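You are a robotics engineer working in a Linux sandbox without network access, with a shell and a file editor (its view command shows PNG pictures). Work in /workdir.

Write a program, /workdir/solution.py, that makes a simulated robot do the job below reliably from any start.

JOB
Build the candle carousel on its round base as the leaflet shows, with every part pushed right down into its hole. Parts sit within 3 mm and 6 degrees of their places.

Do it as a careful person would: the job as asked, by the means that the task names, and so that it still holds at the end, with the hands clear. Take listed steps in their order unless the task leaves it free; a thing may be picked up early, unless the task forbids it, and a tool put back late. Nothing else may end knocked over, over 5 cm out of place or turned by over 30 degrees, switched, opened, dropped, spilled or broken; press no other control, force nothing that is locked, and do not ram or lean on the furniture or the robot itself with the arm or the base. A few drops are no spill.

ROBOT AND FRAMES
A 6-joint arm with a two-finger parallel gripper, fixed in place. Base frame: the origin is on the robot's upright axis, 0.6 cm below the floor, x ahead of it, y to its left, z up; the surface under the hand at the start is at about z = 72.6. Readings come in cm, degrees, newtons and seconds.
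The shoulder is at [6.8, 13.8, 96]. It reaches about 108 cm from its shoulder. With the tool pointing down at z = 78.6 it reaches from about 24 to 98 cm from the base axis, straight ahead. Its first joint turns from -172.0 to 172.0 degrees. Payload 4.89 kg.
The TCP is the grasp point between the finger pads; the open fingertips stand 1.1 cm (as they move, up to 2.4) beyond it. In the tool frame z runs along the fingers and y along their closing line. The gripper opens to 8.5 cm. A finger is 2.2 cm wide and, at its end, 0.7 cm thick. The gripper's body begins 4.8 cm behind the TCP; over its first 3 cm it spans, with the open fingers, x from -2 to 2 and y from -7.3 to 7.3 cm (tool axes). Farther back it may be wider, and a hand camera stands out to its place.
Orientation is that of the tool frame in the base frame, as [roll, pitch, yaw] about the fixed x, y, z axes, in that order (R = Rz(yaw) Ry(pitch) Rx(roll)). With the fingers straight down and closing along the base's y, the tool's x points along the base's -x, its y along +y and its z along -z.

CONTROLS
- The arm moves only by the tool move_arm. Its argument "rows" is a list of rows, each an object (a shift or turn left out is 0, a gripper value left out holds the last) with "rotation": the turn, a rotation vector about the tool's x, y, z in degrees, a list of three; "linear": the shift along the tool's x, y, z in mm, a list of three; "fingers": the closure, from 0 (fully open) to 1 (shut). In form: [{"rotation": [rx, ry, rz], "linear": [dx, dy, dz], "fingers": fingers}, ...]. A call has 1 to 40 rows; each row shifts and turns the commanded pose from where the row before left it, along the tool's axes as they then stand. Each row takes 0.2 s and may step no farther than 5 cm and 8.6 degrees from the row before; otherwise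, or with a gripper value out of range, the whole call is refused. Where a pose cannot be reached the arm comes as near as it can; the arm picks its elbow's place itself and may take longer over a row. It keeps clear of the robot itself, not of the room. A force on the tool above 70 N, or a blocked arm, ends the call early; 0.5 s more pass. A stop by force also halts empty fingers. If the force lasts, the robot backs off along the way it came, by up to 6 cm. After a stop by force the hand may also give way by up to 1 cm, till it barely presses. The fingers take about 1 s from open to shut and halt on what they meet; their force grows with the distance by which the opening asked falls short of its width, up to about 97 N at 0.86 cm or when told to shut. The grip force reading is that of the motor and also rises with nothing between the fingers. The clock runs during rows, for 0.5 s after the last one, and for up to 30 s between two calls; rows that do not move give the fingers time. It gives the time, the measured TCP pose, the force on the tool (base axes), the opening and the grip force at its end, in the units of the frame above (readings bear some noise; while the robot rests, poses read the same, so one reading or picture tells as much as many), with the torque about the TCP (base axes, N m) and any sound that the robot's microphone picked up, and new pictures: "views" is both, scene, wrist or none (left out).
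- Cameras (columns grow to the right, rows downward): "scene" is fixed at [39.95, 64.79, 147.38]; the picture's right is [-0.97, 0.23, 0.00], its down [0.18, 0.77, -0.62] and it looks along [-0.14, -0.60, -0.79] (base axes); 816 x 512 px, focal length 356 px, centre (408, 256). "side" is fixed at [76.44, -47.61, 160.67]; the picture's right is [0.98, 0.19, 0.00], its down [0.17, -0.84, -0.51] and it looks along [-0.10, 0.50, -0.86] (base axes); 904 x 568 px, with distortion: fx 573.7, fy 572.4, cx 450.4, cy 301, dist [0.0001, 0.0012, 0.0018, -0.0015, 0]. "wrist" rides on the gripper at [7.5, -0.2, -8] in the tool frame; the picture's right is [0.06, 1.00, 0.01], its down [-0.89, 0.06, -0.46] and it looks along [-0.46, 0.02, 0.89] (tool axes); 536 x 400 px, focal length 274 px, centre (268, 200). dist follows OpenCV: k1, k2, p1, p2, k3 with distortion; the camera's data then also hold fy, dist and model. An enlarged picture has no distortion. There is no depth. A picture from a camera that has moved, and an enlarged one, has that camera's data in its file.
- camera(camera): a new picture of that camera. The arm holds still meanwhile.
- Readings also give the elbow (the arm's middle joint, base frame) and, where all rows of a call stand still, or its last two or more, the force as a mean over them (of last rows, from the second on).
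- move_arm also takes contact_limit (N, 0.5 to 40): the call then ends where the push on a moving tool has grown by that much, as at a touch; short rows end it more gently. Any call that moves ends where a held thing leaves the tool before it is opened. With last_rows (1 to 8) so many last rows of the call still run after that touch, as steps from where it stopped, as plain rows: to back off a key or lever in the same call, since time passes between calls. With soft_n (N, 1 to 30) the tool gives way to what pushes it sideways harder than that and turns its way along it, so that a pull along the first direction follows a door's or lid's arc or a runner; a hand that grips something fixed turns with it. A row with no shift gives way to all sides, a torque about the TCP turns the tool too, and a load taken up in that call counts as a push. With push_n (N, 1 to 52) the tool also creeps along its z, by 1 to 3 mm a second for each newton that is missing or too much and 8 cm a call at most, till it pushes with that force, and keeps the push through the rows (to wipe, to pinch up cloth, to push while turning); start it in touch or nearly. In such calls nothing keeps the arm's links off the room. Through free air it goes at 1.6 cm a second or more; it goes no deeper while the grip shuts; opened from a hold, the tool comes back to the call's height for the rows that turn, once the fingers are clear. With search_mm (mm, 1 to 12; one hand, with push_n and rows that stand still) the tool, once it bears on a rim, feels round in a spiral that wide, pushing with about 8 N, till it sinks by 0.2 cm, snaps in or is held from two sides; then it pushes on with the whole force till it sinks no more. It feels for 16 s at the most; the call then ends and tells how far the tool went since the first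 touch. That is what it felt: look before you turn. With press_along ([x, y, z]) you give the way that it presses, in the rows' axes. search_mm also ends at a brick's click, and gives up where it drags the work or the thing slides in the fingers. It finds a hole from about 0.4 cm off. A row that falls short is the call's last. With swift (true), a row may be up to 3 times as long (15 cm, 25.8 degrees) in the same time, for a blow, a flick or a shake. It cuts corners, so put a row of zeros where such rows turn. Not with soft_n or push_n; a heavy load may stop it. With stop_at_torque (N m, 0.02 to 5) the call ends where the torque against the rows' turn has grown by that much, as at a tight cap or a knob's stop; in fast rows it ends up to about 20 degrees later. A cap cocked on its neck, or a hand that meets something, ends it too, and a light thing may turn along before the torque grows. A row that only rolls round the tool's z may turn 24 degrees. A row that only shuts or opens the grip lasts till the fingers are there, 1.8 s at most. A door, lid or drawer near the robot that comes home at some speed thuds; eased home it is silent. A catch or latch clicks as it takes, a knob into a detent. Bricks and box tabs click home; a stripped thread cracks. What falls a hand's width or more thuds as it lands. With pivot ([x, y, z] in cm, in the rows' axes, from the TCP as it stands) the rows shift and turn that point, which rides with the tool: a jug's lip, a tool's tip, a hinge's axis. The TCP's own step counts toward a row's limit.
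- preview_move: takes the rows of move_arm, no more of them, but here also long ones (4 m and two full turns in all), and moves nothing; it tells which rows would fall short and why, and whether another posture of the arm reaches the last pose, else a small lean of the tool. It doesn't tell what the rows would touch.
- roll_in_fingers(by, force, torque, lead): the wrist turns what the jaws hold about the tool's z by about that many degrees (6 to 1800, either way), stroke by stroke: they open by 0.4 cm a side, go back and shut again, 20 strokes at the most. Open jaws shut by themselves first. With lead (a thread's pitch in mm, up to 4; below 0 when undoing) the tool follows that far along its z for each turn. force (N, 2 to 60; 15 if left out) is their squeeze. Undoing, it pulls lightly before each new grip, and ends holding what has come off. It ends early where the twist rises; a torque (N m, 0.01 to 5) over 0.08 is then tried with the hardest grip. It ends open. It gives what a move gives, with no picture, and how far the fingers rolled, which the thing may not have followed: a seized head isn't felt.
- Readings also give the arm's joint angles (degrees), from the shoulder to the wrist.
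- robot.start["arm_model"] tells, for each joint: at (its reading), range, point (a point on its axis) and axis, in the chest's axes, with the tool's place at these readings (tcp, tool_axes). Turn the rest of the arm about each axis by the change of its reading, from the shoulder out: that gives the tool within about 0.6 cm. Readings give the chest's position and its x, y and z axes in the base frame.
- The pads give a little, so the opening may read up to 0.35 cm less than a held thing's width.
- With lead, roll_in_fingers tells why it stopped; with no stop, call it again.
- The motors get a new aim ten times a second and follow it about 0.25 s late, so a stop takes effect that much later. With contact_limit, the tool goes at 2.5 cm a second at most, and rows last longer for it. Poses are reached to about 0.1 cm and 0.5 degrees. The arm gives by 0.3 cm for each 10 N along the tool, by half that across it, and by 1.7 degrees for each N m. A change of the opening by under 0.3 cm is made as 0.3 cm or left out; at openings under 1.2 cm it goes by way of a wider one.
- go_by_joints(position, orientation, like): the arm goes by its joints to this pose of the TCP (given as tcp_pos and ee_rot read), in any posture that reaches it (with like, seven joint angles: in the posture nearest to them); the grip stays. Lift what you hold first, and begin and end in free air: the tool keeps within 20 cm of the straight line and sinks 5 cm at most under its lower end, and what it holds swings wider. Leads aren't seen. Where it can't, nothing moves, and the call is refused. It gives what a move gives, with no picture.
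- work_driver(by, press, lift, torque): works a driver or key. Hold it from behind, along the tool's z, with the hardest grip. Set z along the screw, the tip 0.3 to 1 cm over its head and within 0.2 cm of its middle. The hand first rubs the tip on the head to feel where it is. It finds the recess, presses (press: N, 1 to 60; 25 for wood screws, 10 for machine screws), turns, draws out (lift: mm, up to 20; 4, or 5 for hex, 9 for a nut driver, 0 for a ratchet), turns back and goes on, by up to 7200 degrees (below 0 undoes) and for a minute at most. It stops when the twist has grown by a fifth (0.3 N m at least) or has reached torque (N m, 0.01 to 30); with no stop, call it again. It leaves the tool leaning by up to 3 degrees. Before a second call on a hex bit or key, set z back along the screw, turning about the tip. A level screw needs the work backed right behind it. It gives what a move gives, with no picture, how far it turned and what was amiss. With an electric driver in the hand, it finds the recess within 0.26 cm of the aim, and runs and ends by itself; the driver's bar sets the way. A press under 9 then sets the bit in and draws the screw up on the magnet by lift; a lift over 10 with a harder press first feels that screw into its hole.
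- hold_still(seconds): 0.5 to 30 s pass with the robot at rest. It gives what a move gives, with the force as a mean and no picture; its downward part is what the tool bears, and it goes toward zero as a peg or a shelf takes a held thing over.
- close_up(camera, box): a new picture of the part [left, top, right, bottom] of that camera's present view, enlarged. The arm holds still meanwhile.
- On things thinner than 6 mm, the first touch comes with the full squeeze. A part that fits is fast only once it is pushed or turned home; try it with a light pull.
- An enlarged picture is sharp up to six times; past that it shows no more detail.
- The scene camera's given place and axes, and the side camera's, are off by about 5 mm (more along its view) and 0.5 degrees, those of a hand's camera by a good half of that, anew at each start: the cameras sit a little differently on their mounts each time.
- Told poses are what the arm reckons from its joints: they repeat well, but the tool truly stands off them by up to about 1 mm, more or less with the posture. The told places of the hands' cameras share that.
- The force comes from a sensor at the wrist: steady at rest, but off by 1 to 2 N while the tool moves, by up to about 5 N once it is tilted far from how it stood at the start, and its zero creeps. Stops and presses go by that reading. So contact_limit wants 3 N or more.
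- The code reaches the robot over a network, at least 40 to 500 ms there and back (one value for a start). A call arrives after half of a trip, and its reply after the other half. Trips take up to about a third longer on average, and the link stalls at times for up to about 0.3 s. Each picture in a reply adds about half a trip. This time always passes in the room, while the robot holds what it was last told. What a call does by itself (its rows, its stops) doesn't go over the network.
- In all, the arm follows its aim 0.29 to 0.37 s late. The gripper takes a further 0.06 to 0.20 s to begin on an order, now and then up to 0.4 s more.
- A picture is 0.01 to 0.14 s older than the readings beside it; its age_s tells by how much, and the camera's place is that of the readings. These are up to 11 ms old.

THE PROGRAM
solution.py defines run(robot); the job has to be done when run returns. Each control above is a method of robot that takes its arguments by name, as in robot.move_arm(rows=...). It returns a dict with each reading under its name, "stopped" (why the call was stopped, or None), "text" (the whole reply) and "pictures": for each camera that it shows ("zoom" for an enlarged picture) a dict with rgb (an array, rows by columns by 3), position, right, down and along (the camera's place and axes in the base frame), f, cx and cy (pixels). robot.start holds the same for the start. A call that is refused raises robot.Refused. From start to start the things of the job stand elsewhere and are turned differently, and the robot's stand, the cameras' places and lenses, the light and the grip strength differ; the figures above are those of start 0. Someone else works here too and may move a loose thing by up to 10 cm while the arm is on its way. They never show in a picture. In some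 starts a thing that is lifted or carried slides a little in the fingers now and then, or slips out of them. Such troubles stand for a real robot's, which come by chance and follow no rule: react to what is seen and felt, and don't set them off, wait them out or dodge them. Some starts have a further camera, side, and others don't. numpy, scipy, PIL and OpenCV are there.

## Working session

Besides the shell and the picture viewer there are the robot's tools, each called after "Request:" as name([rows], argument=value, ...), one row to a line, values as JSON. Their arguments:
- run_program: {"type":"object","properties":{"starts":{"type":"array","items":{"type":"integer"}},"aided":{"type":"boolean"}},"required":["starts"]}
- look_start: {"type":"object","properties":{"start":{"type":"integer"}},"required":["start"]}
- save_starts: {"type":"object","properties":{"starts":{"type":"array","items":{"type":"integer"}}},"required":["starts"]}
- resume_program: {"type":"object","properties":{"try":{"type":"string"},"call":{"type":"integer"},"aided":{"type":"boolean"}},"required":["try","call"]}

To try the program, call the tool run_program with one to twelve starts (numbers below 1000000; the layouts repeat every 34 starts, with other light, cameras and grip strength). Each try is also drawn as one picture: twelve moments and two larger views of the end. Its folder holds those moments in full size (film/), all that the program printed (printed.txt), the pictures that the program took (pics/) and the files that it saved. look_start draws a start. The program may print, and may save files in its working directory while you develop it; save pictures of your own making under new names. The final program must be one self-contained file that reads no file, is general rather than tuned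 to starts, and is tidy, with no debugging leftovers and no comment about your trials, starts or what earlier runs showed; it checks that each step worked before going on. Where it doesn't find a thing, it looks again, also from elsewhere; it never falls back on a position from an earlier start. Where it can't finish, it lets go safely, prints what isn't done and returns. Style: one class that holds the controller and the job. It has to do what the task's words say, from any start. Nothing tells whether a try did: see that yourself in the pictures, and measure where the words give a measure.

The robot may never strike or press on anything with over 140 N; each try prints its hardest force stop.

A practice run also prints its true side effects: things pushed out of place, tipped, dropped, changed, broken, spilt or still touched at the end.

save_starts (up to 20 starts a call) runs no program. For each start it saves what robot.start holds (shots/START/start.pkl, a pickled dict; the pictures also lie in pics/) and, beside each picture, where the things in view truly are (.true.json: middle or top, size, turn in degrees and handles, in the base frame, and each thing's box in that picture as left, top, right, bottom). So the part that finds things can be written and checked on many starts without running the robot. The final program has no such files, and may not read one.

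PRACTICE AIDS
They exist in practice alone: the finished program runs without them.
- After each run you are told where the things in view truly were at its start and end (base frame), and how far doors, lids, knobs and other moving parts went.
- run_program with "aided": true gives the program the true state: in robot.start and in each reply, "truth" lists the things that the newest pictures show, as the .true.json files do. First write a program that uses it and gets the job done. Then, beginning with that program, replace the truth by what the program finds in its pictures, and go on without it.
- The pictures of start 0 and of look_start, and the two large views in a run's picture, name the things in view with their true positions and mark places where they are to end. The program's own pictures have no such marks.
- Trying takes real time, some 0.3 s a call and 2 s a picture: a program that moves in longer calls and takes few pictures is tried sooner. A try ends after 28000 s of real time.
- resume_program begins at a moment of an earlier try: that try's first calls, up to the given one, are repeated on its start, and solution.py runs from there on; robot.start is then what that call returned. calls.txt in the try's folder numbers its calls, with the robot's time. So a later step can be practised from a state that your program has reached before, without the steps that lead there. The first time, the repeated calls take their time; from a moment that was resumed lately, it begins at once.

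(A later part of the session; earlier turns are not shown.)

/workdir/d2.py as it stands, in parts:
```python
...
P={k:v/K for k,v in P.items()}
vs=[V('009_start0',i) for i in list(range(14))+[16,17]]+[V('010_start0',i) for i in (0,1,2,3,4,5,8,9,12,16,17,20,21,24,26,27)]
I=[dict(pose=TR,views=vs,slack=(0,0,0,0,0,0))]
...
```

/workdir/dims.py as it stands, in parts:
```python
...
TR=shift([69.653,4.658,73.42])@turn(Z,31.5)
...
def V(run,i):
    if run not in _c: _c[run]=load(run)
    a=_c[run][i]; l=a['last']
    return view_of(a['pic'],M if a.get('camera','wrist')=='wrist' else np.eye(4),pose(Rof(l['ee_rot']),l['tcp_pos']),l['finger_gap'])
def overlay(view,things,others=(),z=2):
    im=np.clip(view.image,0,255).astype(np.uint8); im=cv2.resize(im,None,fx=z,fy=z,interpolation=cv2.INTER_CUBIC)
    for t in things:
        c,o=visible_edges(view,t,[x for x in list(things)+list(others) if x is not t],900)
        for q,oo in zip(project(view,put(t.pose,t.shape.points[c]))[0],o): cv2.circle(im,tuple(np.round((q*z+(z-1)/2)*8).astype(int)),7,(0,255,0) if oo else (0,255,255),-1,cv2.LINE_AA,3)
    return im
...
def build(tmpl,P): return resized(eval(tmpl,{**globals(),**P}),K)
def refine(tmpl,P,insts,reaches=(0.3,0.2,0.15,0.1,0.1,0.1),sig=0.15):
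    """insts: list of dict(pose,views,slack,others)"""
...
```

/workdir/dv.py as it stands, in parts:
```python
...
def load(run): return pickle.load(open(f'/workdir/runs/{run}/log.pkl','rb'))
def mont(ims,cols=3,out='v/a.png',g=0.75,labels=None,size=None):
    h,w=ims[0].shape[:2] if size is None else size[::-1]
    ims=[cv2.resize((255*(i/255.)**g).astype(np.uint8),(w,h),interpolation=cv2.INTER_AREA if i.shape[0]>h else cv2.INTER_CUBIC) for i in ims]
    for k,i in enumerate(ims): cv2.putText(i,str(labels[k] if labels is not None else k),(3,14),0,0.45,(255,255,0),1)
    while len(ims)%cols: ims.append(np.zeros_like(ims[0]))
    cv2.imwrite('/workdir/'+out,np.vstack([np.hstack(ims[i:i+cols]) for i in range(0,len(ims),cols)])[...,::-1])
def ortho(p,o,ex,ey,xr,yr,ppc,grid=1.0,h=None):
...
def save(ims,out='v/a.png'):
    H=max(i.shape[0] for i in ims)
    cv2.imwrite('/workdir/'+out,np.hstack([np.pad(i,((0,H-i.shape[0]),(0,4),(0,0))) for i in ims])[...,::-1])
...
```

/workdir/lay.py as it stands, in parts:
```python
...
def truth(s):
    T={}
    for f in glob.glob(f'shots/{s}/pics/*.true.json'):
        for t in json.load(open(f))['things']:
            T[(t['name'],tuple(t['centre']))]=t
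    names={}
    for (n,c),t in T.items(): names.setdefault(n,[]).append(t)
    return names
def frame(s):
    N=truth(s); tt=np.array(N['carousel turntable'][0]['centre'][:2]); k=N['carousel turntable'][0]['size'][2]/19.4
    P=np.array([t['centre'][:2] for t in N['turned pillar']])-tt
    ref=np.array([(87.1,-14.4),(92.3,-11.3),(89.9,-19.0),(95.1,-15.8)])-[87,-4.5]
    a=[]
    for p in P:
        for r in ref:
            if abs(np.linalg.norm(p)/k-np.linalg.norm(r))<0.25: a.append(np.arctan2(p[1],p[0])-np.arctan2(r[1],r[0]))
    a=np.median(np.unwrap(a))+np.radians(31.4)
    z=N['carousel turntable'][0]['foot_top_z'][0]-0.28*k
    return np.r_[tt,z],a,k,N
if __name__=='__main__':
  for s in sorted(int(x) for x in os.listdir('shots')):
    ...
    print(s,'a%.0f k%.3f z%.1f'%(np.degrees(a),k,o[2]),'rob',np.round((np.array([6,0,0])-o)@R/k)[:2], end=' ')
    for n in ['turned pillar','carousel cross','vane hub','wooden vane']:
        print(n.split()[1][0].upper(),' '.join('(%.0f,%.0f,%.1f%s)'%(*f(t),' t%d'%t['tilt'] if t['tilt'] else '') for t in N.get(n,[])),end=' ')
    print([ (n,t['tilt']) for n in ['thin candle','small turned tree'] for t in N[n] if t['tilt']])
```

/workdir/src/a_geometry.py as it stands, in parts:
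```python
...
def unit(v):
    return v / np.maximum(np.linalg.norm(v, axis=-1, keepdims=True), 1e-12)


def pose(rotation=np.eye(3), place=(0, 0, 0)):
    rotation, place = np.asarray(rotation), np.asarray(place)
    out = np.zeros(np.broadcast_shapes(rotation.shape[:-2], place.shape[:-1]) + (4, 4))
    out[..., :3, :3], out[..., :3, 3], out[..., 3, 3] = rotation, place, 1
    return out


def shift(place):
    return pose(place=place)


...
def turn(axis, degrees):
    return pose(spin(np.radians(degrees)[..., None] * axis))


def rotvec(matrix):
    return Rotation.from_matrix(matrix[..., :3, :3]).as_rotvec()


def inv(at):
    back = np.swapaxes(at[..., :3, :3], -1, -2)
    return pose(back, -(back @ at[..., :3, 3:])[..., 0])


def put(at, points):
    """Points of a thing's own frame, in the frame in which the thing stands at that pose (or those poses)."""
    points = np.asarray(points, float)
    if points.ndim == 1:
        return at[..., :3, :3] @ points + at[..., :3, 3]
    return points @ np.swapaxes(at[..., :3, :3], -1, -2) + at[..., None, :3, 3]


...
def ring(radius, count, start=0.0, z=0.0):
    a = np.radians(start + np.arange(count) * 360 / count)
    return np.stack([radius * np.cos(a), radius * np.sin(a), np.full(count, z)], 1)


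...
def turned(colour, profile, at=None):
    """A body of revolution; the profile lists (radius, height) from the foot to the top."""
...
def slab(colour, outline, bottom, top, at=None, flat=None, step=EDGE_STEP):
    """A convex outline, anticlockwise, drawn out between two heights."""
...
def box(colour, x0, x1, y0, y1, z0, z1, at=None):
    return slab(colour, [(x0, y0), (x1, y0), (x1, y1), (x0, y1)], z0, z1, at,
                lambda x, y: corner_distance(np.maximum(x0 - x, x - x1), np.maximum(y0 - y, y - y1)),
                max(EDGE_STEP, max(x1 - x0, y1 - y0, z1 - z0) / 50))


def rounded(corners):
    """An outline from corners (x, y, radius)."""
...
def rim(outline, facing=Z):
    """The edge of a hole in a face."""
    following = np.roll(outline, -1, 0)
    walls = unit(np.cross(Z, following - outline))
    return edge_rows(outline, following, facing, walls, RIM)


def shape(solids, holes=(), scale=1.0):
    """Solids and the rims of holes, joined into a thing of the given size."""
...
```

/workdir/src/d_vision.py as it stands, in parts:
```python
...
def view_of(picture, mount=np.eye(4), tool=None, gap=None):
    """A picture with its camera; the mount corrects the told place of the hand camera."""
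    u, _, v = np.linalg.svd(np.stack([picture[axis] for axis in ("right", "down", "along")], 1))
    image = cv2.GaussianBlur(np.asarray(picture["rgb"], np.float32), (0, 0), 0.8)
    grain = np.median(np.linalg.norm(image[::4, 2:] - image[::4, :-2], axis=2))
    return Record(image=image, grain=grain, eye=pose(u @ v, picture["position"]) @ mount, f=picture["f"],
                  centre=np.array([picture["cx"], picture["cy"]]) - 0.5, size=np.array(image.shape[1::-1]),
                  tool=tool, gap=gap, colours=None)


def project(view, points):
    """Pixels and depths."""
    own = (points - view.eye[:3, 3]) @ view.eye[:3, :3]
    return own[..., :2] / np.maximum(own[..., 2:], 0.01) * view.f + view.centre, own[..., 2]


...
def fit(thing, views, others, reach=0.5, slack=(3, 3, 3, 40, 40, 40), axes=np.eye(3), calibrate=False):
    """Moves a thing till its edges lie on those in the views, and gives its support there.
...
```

View /workdir/v/a.png

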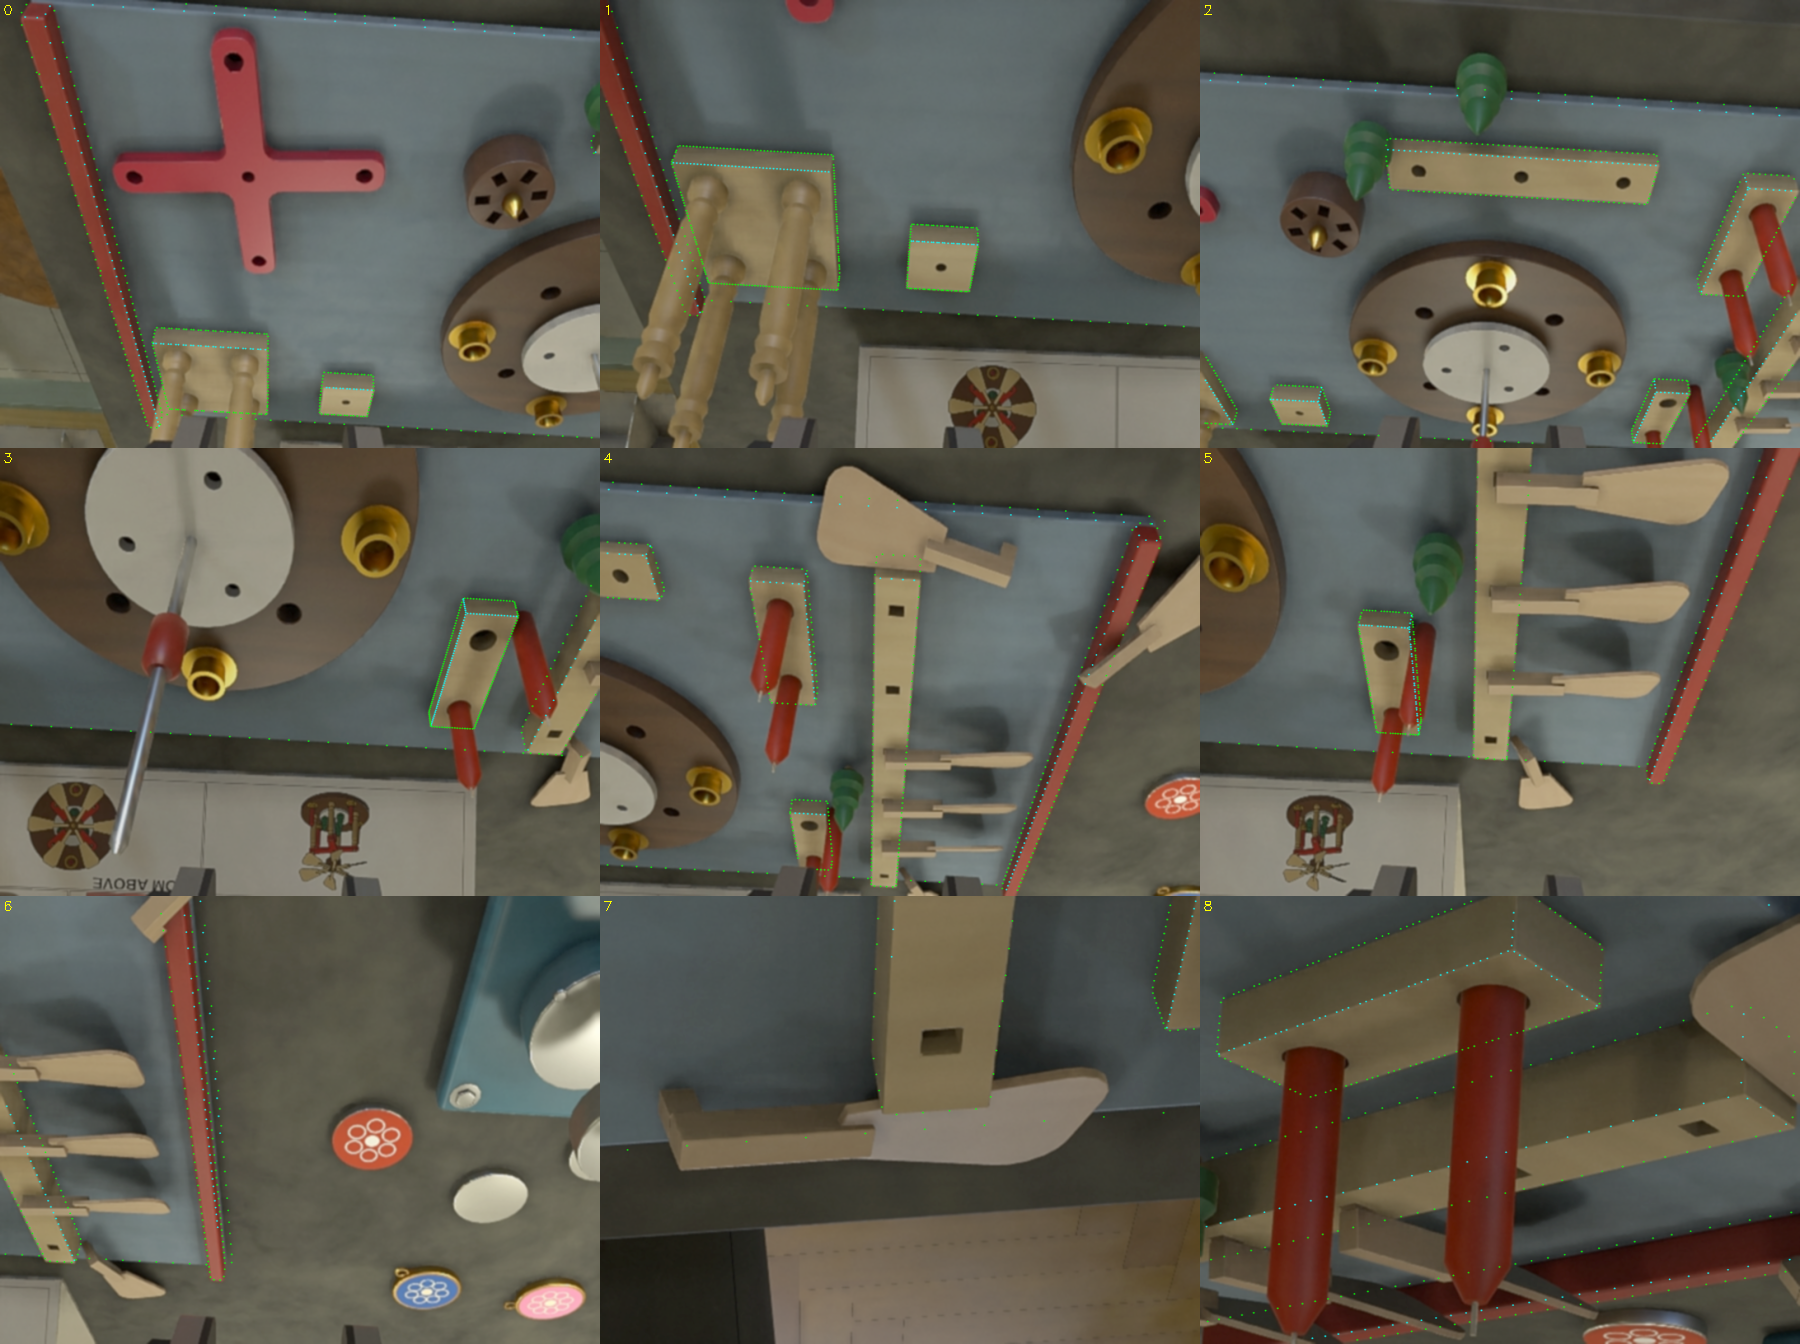

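```bash
cd /workdir && sed -i 's/^K=0.969/K=0.968/' dims.py && cat > d3.py <<'E'
from dims import *
from lay import truth
N=truth(0)
for n in N:
    for t in N[n]: print(n,(put(inv(TR),t['centre'])/K).round(1),t['yaw'],t['tilt'],t['size'],t['foot_top_z'])
def foot(t,yaw=0): return shift([*t['centre'][:2],t['foot_top_z'][0]])@turn(Z,yaw)
from dv import ortho,save
A=load('010_start0'); B=load('009_start0')
hh=np.r_[M[:3,3],rotvec(M),0,-0.5]
def side(a,p,xr,zr,ppc):
    d=a['pic']['position']-p; e=unit(np.cross(Z,d))
    return ortho(a['pic'],p,e*K,Z*K,xr,zr,ppc,1.0,hh)[::1]
ps=sorted(N['turned pillar'],key=lambda t:t['centre'][0])
cs=sorted(N['thin candle'],key=lambda t:t['centre'][0])
ts=sorted(N['small turned tree'],key=lambda t:t['centre'][0])
save([side(A[18],foot(ps[0])[:3,3],(-2,2),(9,17),70),side(A[27],foot(cs[0])[:3,3],(-2,2),(1,9),70),side(A[9],foot(ts[0])[:3,3],(-2,2),(-1,7),70),side(A[12],foot(N['vane hub'][0])[:3,3],(-3,3),(-2,6),70),side(A[25],foot(N['carousel turntable'][0])[:3,3],(-1,1),(13,21),70),side(A[20],foot(N['carousel turntable'][0])[:3,3],(-1.5,1.5),(6,14),70)])
E
python3 d3.py
```

```text
carousel turntable [ 10.3 -17.4  10.4] -84.0 0 [9.7, 9.7, 19.4] [73.7, 93.2]
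small turned tree [-18.8  -7.1   3. ] -114.0 0 [2.5, 2.5, 5.9] [73.4, 79.3]
small turned tree [-22.4  -1.    2.1] -85.0 0 [2.5, 2.5, 5.9] [72.6, 78.5]
small turned tree [-0.5 19.5  3. ] 138.0 0 [2.5, 2.5, 5.9] [73.4, 79.3]
turned pillar [  5.  -26.2   8.3] -59.0 0 [2.2, 2.2, 15.5] [73.7, 89.2]
turned pillar [ 11.3 -26.3   8.3] 90.0 0 [2.2, 2.2, 15.5] [73.7, 89.2]
turned pillar [  5.  -31.8   8.3] -59.0 0 [2.2, 2.2, 15.5] [73.7, 89.2]
turned pillar [ 11.3 -31.8   8.3] 125.0 0 [2.2, 2.2, 15.5] [73.7, 89.2]
carousel cross [-12.5 -25.6   0.5] 36.0 0 [15.5, 15.5, 1.0] [73.4, 74.4]
thin candle [-15.5  16.1   4. ] 103.0 0 [1.4, 1.4, 7.7] [73.4, 81.2]
thin candle [-10.   16.2   4. ] -16.0 0 [1.4, 1.4, 7.7] [73.4, 81.2]
thin candle [ 5.3 18.4  4. ] 4.0 0 [1.4, 1.4, 7.7] [73.4, 81.2]
thin candle [11.4 16.1  4. ] 76.0 0 [1.4, 1.4, 7.7] [73.4, 81.2]
vane hub [-13.5 -10.6   2.1] 132.0 0 [4.6, 4.6, 4.1] [73.4, 77.5]
wooden vane [-19.9  23.7   0.8] -69.0 14 [9.9, 3.9, 3.0] [71.5, 76.9]
wooden vane [-15.8  37.9   1.1] 159.0 38 [9.9, 3.9, 3.0] [70.3, 78.6]
```

View /workdir/v/a.png

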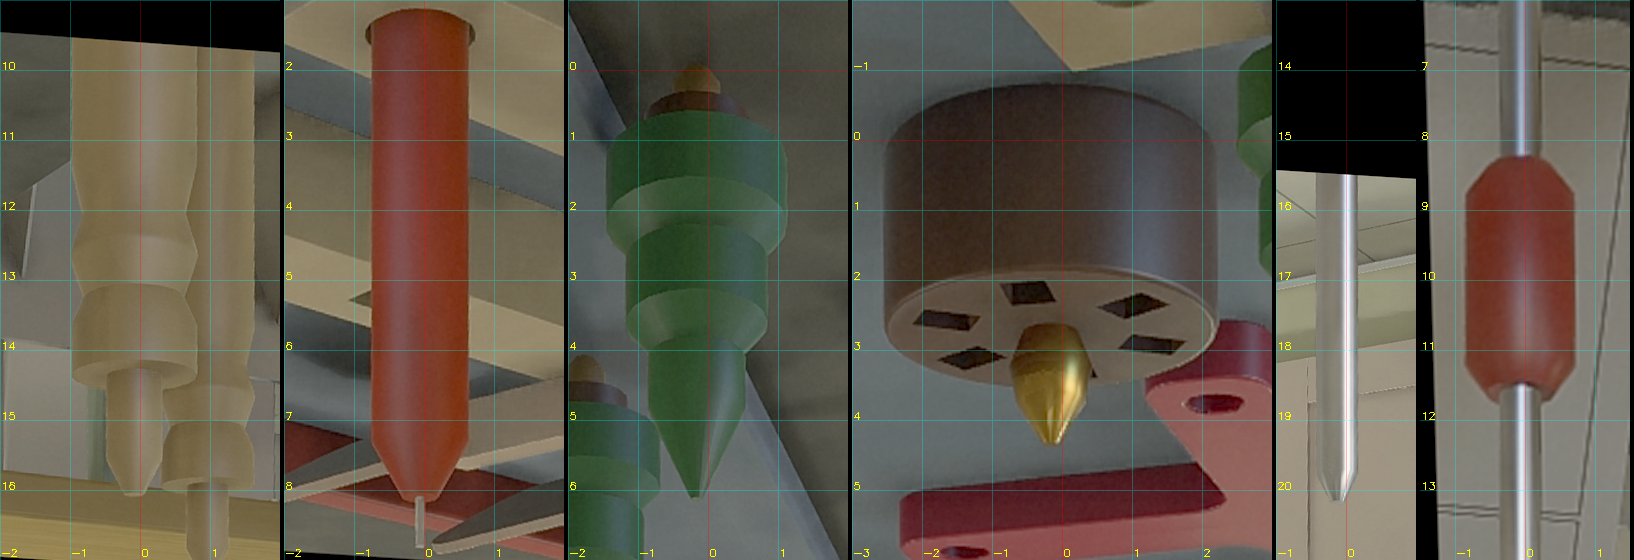

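```bash
cd /workdir && cat > d4.py <<'E'
from dims import *
from lay import truth
N=truth(0)
def foot(t,yaw=0): return shift([*t['centre'][:2],t['foot_top_z'][0]+.03])@turn(Z,yaw)
FIX=Record(pose=TR,shape=shape([box("wood",-18.1,-15.3,-6.25,9.25,0,1),box("wood",-17.2,-8.2,14.7,17.7,0,1.4),box("wood",4.3,13.3,14.7,17.7,0,1.4),box("wood",-18.4,14.5,21.55,23.95,0,2.2),box("wood",3.35,13.25,-33.4,-24.4,0,1.6),box("wood",8.3,12.7,-19.55,-15.15,0,1.6)],scale=K))
a=lambda *I:[V('010_start0',i) for i in I]
b=lambda *I:[V('009_start0',i) for i in I]
if __name__=='__main__':
  ims=[]
  def ov(S,I,k): ims.append(overlay(I[0]['views'][k],[Record(shape=S,pose=i['pose']) for i in I],[FIX]))
  T='''shape([turned("wood",[(.42,0),(.6,.3),(.6,1.3),(rf,1.3),(rf,zf),(.75,2.8),(.9,3.4),(.75,4),(r,4.7),(r,z1),(r2,z2),(r3,z3),(r4,z4),(r5,z5),(r5,z6),(rp,z6),(rp,z7),(rt,16)])])'''
  P=dict(rf=1.12,zf=2.15,r=.9,z1=11.3,r2=.75,z2=12,r3=.9,z3=12.6,r4=.75,z4=13.2,r5=.9,z5=13.7,z6=14.3,rp=.4,z7=15.5,rt=.15)
  vs=a(18,19,20,21,22,23,24)+b(2,3)
  I=[dict(pose=foot(t),views=vs,slack=(.3,.3,.1,1,1,0),others=[FIX],group=1) for t in N['turned pillar']]
  S=refine(T,P,I); ov(S,I,1)
  T='''shape([turned("red",[(.58,0),(r,.15),(r,z1),(rt,zt)]),turned("white",[(.06,8),(.06,8.7)])])'''
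  P=dict(r=.7,z1=7.2,rt=.3,zt=8)
  vs=a(27,26)+b(4,5,8,9)
  I=[dict(pose=foot(t),views=vs,slack=(.3,.3,.03,1,1,0),others=[FIX],group=1) for t in N['thin candle'][:2]]
  S=refine(T,P,I); ov(S,I,0)
  T='''shape([turned("wood",[(.2,0),(.35,.2),(.35,.7)]),turned("brown",[(rb,.7),(rb,z0)]),turned("green",[(r1,z0),(r1,z1),(r2,z2),(r3,z2),(r3,z3),(r4,z4),(r5,z4),(r5,z5),(.05,zt)])])'''
  P=dict(rb=.75,z0=1.3,r1=1.3,z1=2.1,r2=.9,z2=2.65,r3=1,z3=3.5,r4=.65,z4=4.1,r5=.7,z5=4.7,zt=6.1)
  vs=a(9,12)+b(4,5,9,10,11)
  I=[dict(pose=foot(t),views=vs,slack=(.3,.3,.03,0,0,0),others=[FIX],group=1) for t in N['small turned tree']]
  S=refine(T,P,I); ov(S,I,0)
  T='''shape([turned("brown",[(R,0),(R,H)]),turned("brass",[(r0,H),(r1,z1),(r2,z2),(.08,zt)])],[rim(put(turn(Z,60*i),[(s0,-w,H),(s1,-w,H),(s1,w,H),(s0,w,H)])) for i in range(6)])'''
  P=dict(R=2.4,H=2.6,r0=.35,r1=.57,z1=3.15,r2=.5,z2=3.5,zt=4.2,s0=1.1,s1=2,w=.33)
  vs=a(12,14,17)+b(0,1,4,5)
  I=[dict(pose=foot(t,t['yaw']),views=vs,slack=(.3,.3,.03,0,0,10),others=[FIX]) for t in N['vane hub']]
  S=refine(T,P,I); ov(S,I,0); ov(S,I,1)
  T='''shape([slab("red",rounded([(-L,-w,c),(L,-w,c),(L,w,c),(-L,w,c)]),0,H,turn(Z,y)) for y in (0,90)],[rim(ring(rh,24)+p) for p in ring(6.8,4,0,H)]+[rim(ring(rc,24,0,H))])'''
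  P=dict(L=8,w=1.15,c=.9,H=1,rh=.5,rc=.36)
  vs=a(15,16,17,12)+b(0,1)
  I=[dict(pose=foot(t,t['yaw']),views=vs,slack=(.3,.3,.03,0,0,10),others=[FIX]) for t in N['carousel cross']]
  S=refine(T,P,I); ov(S,I,0)
  T='''shape([turned("steel",[(.1,0),(r,.4),(r,19.6),(.1,20)]),turned("white",[(R,z0),(R,z1)]),turned("red",[(rr,c0),(rc,c1),(rc,c2),(rr,c3)])],[rim(ring(rh,24)+p) for p in ring(pr,3,0,z1)])'''
  P=dict(r=.3,R=5,z0=1.3,z1=2.1,rr=.45,c0=8.2,rc=.8,c1=8.7,c2=11,c3=11.5,rh=.4,pr=3.3)
  vs=a(22,23,24,20,21,25); t=N['carousel turntable'][0]
  S=build(T,P); th=[Record(shape=S,pose=foot(t,t['yaw']+y)) for y in range(0,120,30)]; su=[fit(x,vs,[],.3,(.3,.3,.1,1,1,5)).support for x in th]; print(su)
  I=[dict(pose=th[np.argmax(su)].pose,views=vs,slack=(.3,.3,.1,1,1,10),others=[FIX])]
  S=refine(T,P,I); ov(S,I,0)
  T='''shape([box("wood",-xp,xs,-w,w,0,hs),box("wood",-xp,xp,-.3,.3,-1.5,0),slab("wood",rounded([(b0,-w0,0),(b1,-w1,c),(b1,w1,c),(b0,w0,0)]),-th,th,shift(zb*Z)@turn(X,ro*30))])'''
  P=dict(xp=.4,xs=4.1,w=.4,hs=1.4,b0=3.4,w0=1.1,b1=9.8,w1=2.6,c=1.2,th=.15,zb=.7,ro=35/30)
  vs=a(0,1,2,3,4)+b(10,11)
  I=[dict(pose=TR@shift(np.array([x,22.75,2.25])*K)@turn(Z,90)@turn(Y,3),views=vs,slack=(.5,.5,.1,5,5,5),others=[FIX],group=1) for x in (-4.9,1,6.9)]
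  S=refine(T,P,I,(.6,.5,.4,.3,.2,.15,.1,.1),0.2); ov(S,I,0); ov(S,I,1)
  mont(ims,3,size=(600,448))
E
python3 d4.py
```

```text
rf=1.122, zf=2.047, r=0.903, z1=11.248?, r2=0.743, z2=11.978, r3=0.911, z3=12.590, r4=0.713, z4=13.183, r5=0.892, z5=13.584, z6=14.286, rp=0.396, z7=15.483, rt=0.132
support [0.74 0.72 0.66 0.74 0.61 0.69 0.62 0.62 0.66 0.81 0.68 0.73 0.71 0.55 0.75 0.7  0.61 0.64 0.72 0.78 0.71 0.82 0.67 0.74 0.8  0.69 0.66 0.71 0.65 0.62 0.73 0.73 0.68 0.71 0.69 0.69]
[  5.185 -26.19    0.323] [ -0.   -0.1 -31.6]
[ 11.505 -26.188   0.315] [  0.1  -0.1 -31.6]
[  5.192 -31.702   0.318] [ -0.1  -0.1 -31.6]
[ 11.493 -31.679   0.32 ] [  0.1  -0.1 -31.6]
r=0.693, z1=7.242, rt=0.119, zt=8.232
support [0.84 0.72 0.83 0.83 0.59 0.6  0.89 0.52 0.76 0.87 0.69 0.8 ]
[-15.483  16.236  -0.011] [  0.1  -0.  -31.6]
[-9.985 16.233 -0.005] [  0.2  -0.  -31.6]
rb=0.733, z0=1.306, r1=1.292, z1=2.199, r2=0.815?, z2=2.703, r3=1.012, z3=3.600, r4=0.552?, z4=4.102, r5=0.695, z5=4.757, zt=6.150
support [0.74 0.76 0.52 0.54 0.7  0.74 0.44 0.5  0.65 0.5  0.7  0.57 0.7 ]
[-18.697  -7.015   0.035] [  0.    0.  -31.6]
[-22.236  -0.912  -0.854] [  0.    0.  -31.6]
[-0.358 19.608  0.013] [  0.    0.  -31.6]
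R=2.349, H=2.646, r0=0.413, r1=0.590, z1=3.108?, r2=0.545, z2=3.422?, zt=4.204, s0=1.133, s1=1.965, w=0.317
support [0.49 0.79 0.62 0.77 0.66 0.74 0.72]
[-13.36  -10.573   0.01 ] [  0.    0.  100.6]
L=7.968, w=1.083, c=0.815, H=0.928, rh=0.467, rc=0.357
support [0.74 0.69 0.7  0.39 0.66 0.71]
[-12.448 -25.545   0.084] [0.  0.  4.7]
[np.float64(0.7276319057406485), np.float64(0.7392363512399105), np.float64(0.7251184851856552), np.float64(0.7426283509986399)]
r=0.291, R=4.983, z0=1.268, z1=2.004, rr=0.495, c0=8.260, rc=0.789, c1=8.598, c2=11.035, c3=11.441, rh=0.413, pr=3.201
support [0.66 0.52 0.66 0.71 0.59 0.5 ]
[ 10.496 -17.403   0.363] [ -0.    0.  -24.8]
xp=0.383, xs=4.180, w=0.393, hs=1.157, b0=3.386, w0=1.121, b1=9.802, w1=2.600, c=1.234, th=0.003, zb=0.732, ro=1.004
support [0.73 0.8  0.57 0.66 0.73 0.94 0.76 0.57 0.84 0.7  0.57 0.63 0.64 0.8  0.74 0.64]
[-4.849 22.806  2.338] [ 0.   4.2 89.6]
[ 0.939 22.803  2.352] [-0.1  4.1 89.7]
[ 6.8   22.787  2.3  ] [-3.6  4.4 90.2]
```

View /workdir/v/a.png

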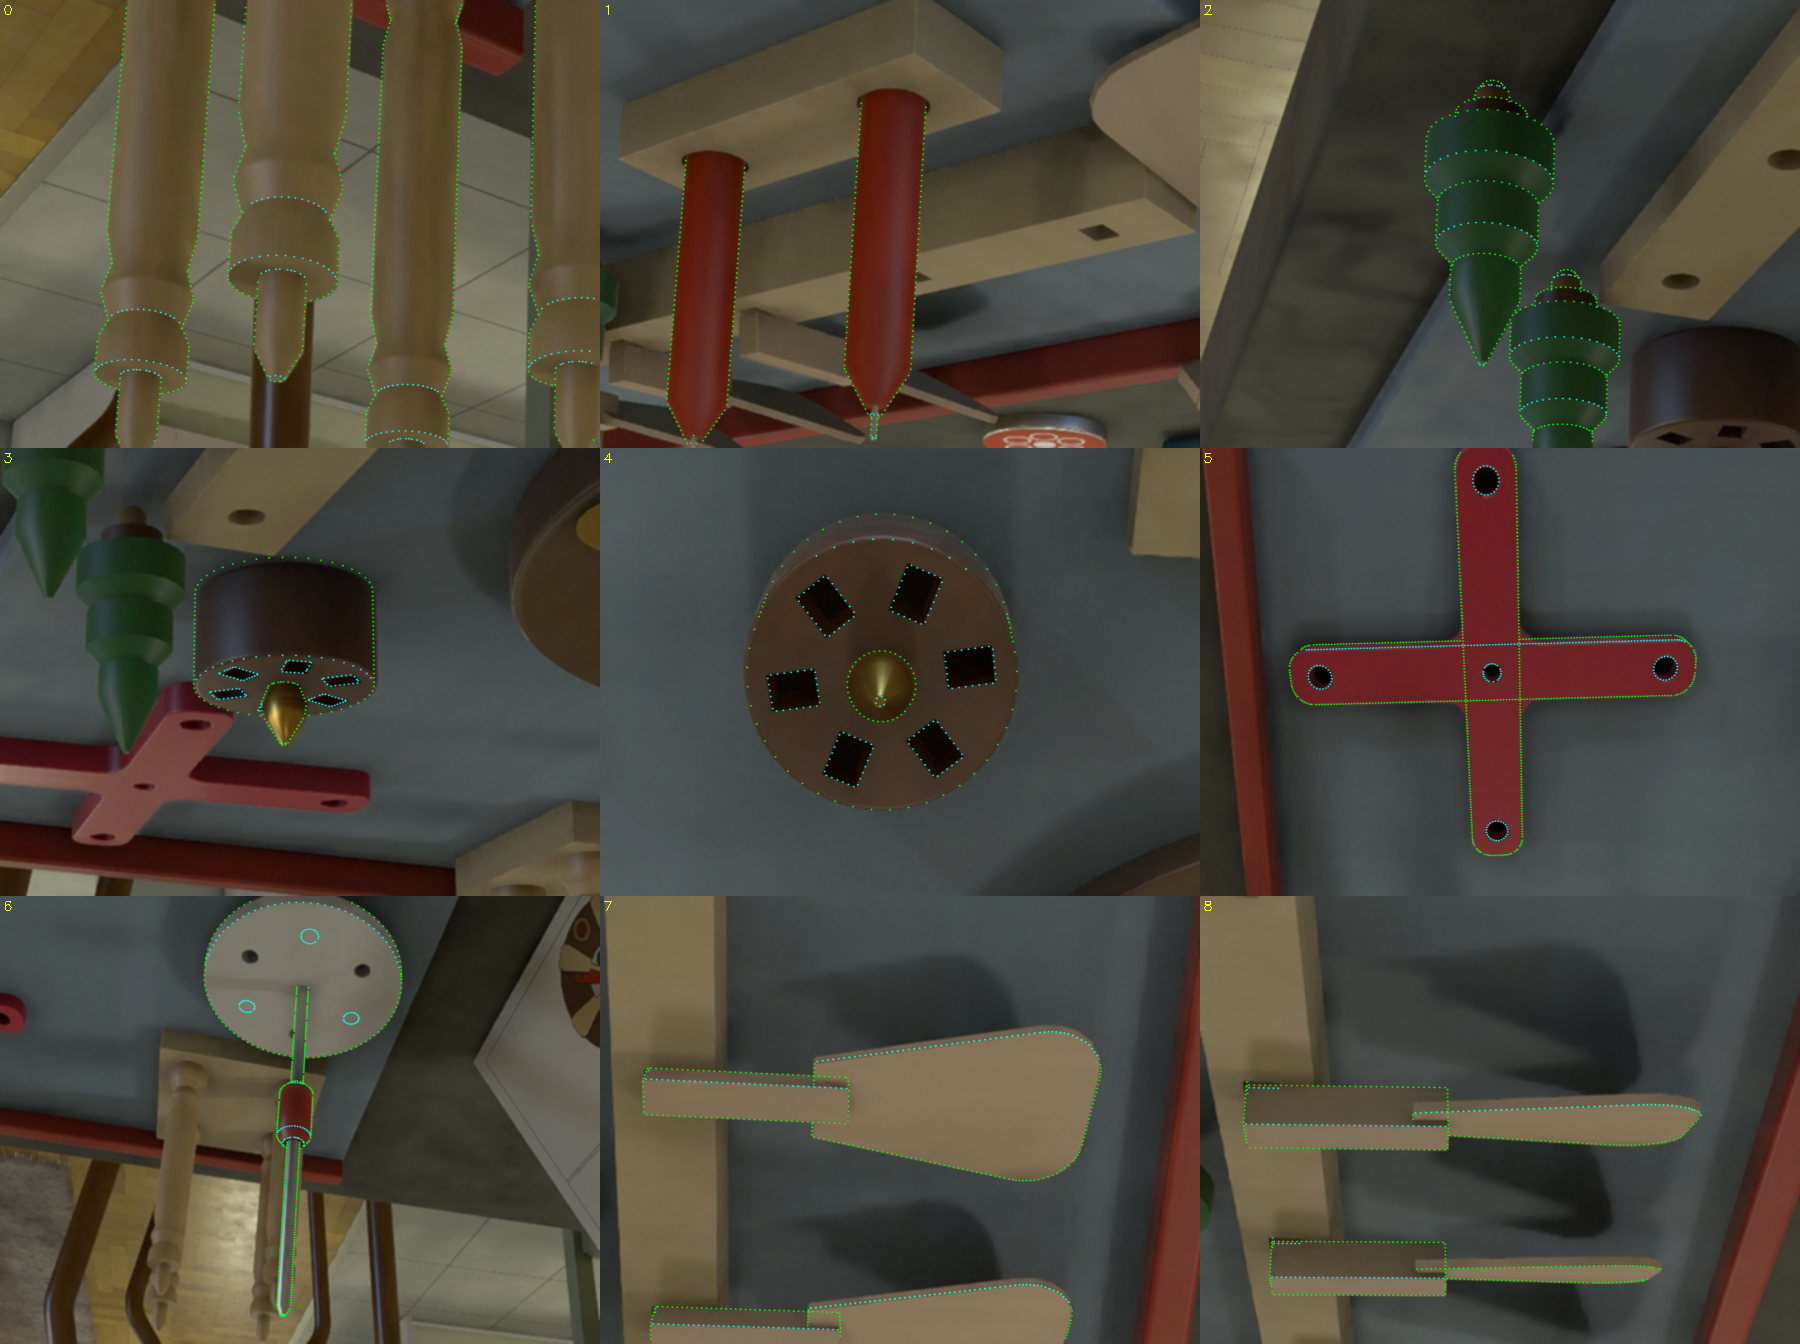

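```bash
cd /workdir && cat > d5.py <<'E'
from d4 import *
ims=[]
def ov(S,I,k): ims.append(overlay(I[0]['views'][k],[Record(shape=S,pose=i['pose']) for i in I],[FIX]))
T='''shape([turned("steel",[(.1,0),(r,.4),(r,19.6),(.1,20)]),turned("white",[(R,z0),(R,z1)]),turned("red",[(rr,c0),(rc,c1),(rc,c2),(rr,c3)])],[rim(ring(rh,24)+p) for p in ring(pr,3,0,z1)])'''
P=dict(r=.3,R=5,z0=1.3,z1=2.1,rr=.45,c0=8.2,rc=.8,c1=8.7,c2=11,c3=11.5,rh=.4,pr=3.3)
vs=a(22,23,24,20,21,25); t=N['carousel turntable'][0]
I=[dict(pose=foot(t,t['yaw']+30),views=vs,slack=(.3,.3,.01,1,1,10),others=[FIX])]; I[0]['pose'][2,3]=TR[2,3]+.3*K
S=refine(T,P,I,(.2,.15,.1,.1)); ov(S,I,0)
T='''shape([box("wood",-xp,xs,-w,w,0,hs),box("wood",-xp,xp,-.3,.3,-1.5,0),slab("wood",rounded([(b0,-w0,0),(b1,-w1,c),(b1,w1,c),(b0,w0,0)]),-th,th,shift(zb*Z)@turn(X,ro*30))])'''
P=dict(xp=.39,xs=4.2,w=.4,hs=1.2,b0=3.4,w0=1.1,b1=9.8,w1=2.6,c=1.2,th=.15,zb=.6,ro=1)
vs=a(0,1,2,3,4)
I=[dict(pose=TR@shift(np.array([x,22.8,2.33])*K)@turn(Z,90)@turn(Y,4),views=vs,slack=(.5,.5,.1,5,5,5),others=[FIX],group=1) for x in (-4.85,.94)]
S=refine(T,P,I,(.15,.1,.1,.1,.08),0.2); ov(S,I,0); ov(S,I,1)
v=a(28)[0]; best=None
for x in (1.5,2,2.5):
  for z in (2.2,2.7):
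    t=Record(shape=S,pose=v.tool@shift([x,0,z])@turn(Y,180)); r=fit(t,[v],[],.4,(1,.1,1,2,10,2),v.tool[:3,:3]); print(r.support,(inv(v.tool)@t.pose)[:3,3])
    if best is None or r.support>best[0]: best=r.support,t
ims.append(overlay(v,[best[1]]))
for i in (29,30):
    w=a(i)[0]; t=Record(shape=S,pose=w.tool@inv(v.tool)@best[1].pose); r=fit(t,[w],[],.8,(1,1,.1,1,1,1),w.eye[:3,:3]); print(r.support)
    o=overlay(w,[t],z=4); u=project(w,put(t.pose,[0.5,0,-.3]))[0].astype(int)*4; ims.append(o[u[1]-224:u[1]+224,max(u[0]-300,0):max(u[0]-300,0)+600])
mont(ims,3,size=(600,448))
E
python3 d5.py
```

```text
r=0.290, R=4.983, z0=1.325, z1=2.064, rr=0.496, c0=8.322, rc=0.791, c1=8.658, c2=11.064, c3=11.499, rh=0.395, pr=3.201
support [0.75 0.6  0.74 0.77 0.56 0.49]
[ 10.495 -17.404   0.304] [ -0.   -0.  -85.2]
xp=0.392, xs=4.197, w=0.394, hs=1.146, b0=3.405, w0=1.097, b1=9.804, w1=2.596, c=1.224, th=0.118, zb=0.584, ro=0.992
support [0.85 0.81 0.64 0.6  0.83 0.79 0.85 0.57 0.84 0.72]
[-4.843 22.805  2.346] [ 0.2  3.9 90. ]
[ 0.944 22.817  2.357] [ 0.2  3.9 90. ]
0.5082252626783323 [ 1.183 -0.034  2.431]
0.774745681406882 [ 1.911 -0.018  2.284]
0.7536910467021058 [ 1.925 -0.017  2.27 ]
0.7545947339170067 [ 1.895 -0.017  2.315]
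0.6642660298247024 [ 2.305 -0.005  2.533]
0.6388364946736237 [2.234 0.001 2.859]
0.832847559166752
0.6897580565287862
```

View /workdir/v/a.png

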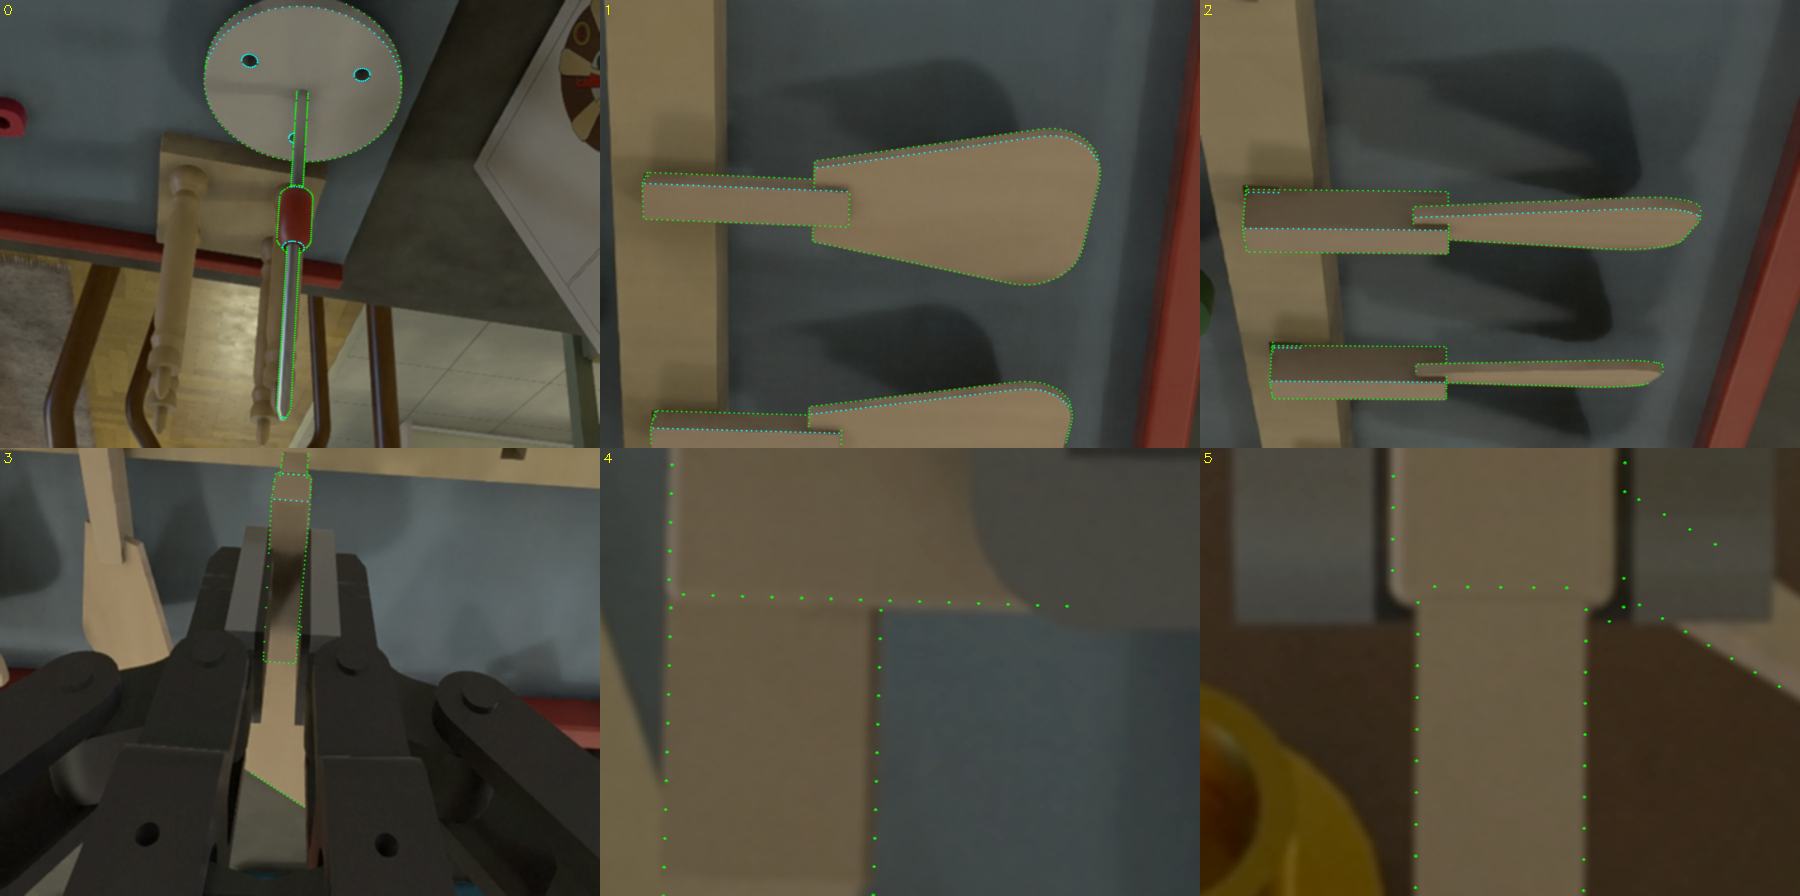

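```bash
cd /workdir && cat >> d5.py <<'E'
from dv import ortho,save
A=load('010_start0'); ims=[]
for i,ax in ((29,0),(30,1)):
    w=a(i)[0]; t=Record(shape=S,pose=w.tool@inv(v.tool)@best[1].pose); r=fit(t,[w],[],.8,(1,1,.1,1,1,1),w.eye[:3,:3])
    ims.append(ortho(A[i]['pic'],t.pose[:3,3],t.pose[:3,ax]*K,-t.pose[:3,2]*K,(-1,1),(-1.4,2.2),130,.5))
hh=np.r_[M[:3,3],rotvec(M),0,-0.5]
H=TR@shift(np.array([-13.36,-10.573,2.65])*K)@turn(Z,100.6)
ims.append(ortho(A[14]['pic'],H[:3,3],H[:3,0]*K,H[:3,1]*K,(-2.5,2.5),(-1.8,1.8),130,.5,hh))
save(ims)
E
python3 d5.py >/dev/null
```

```text
(no output)
```

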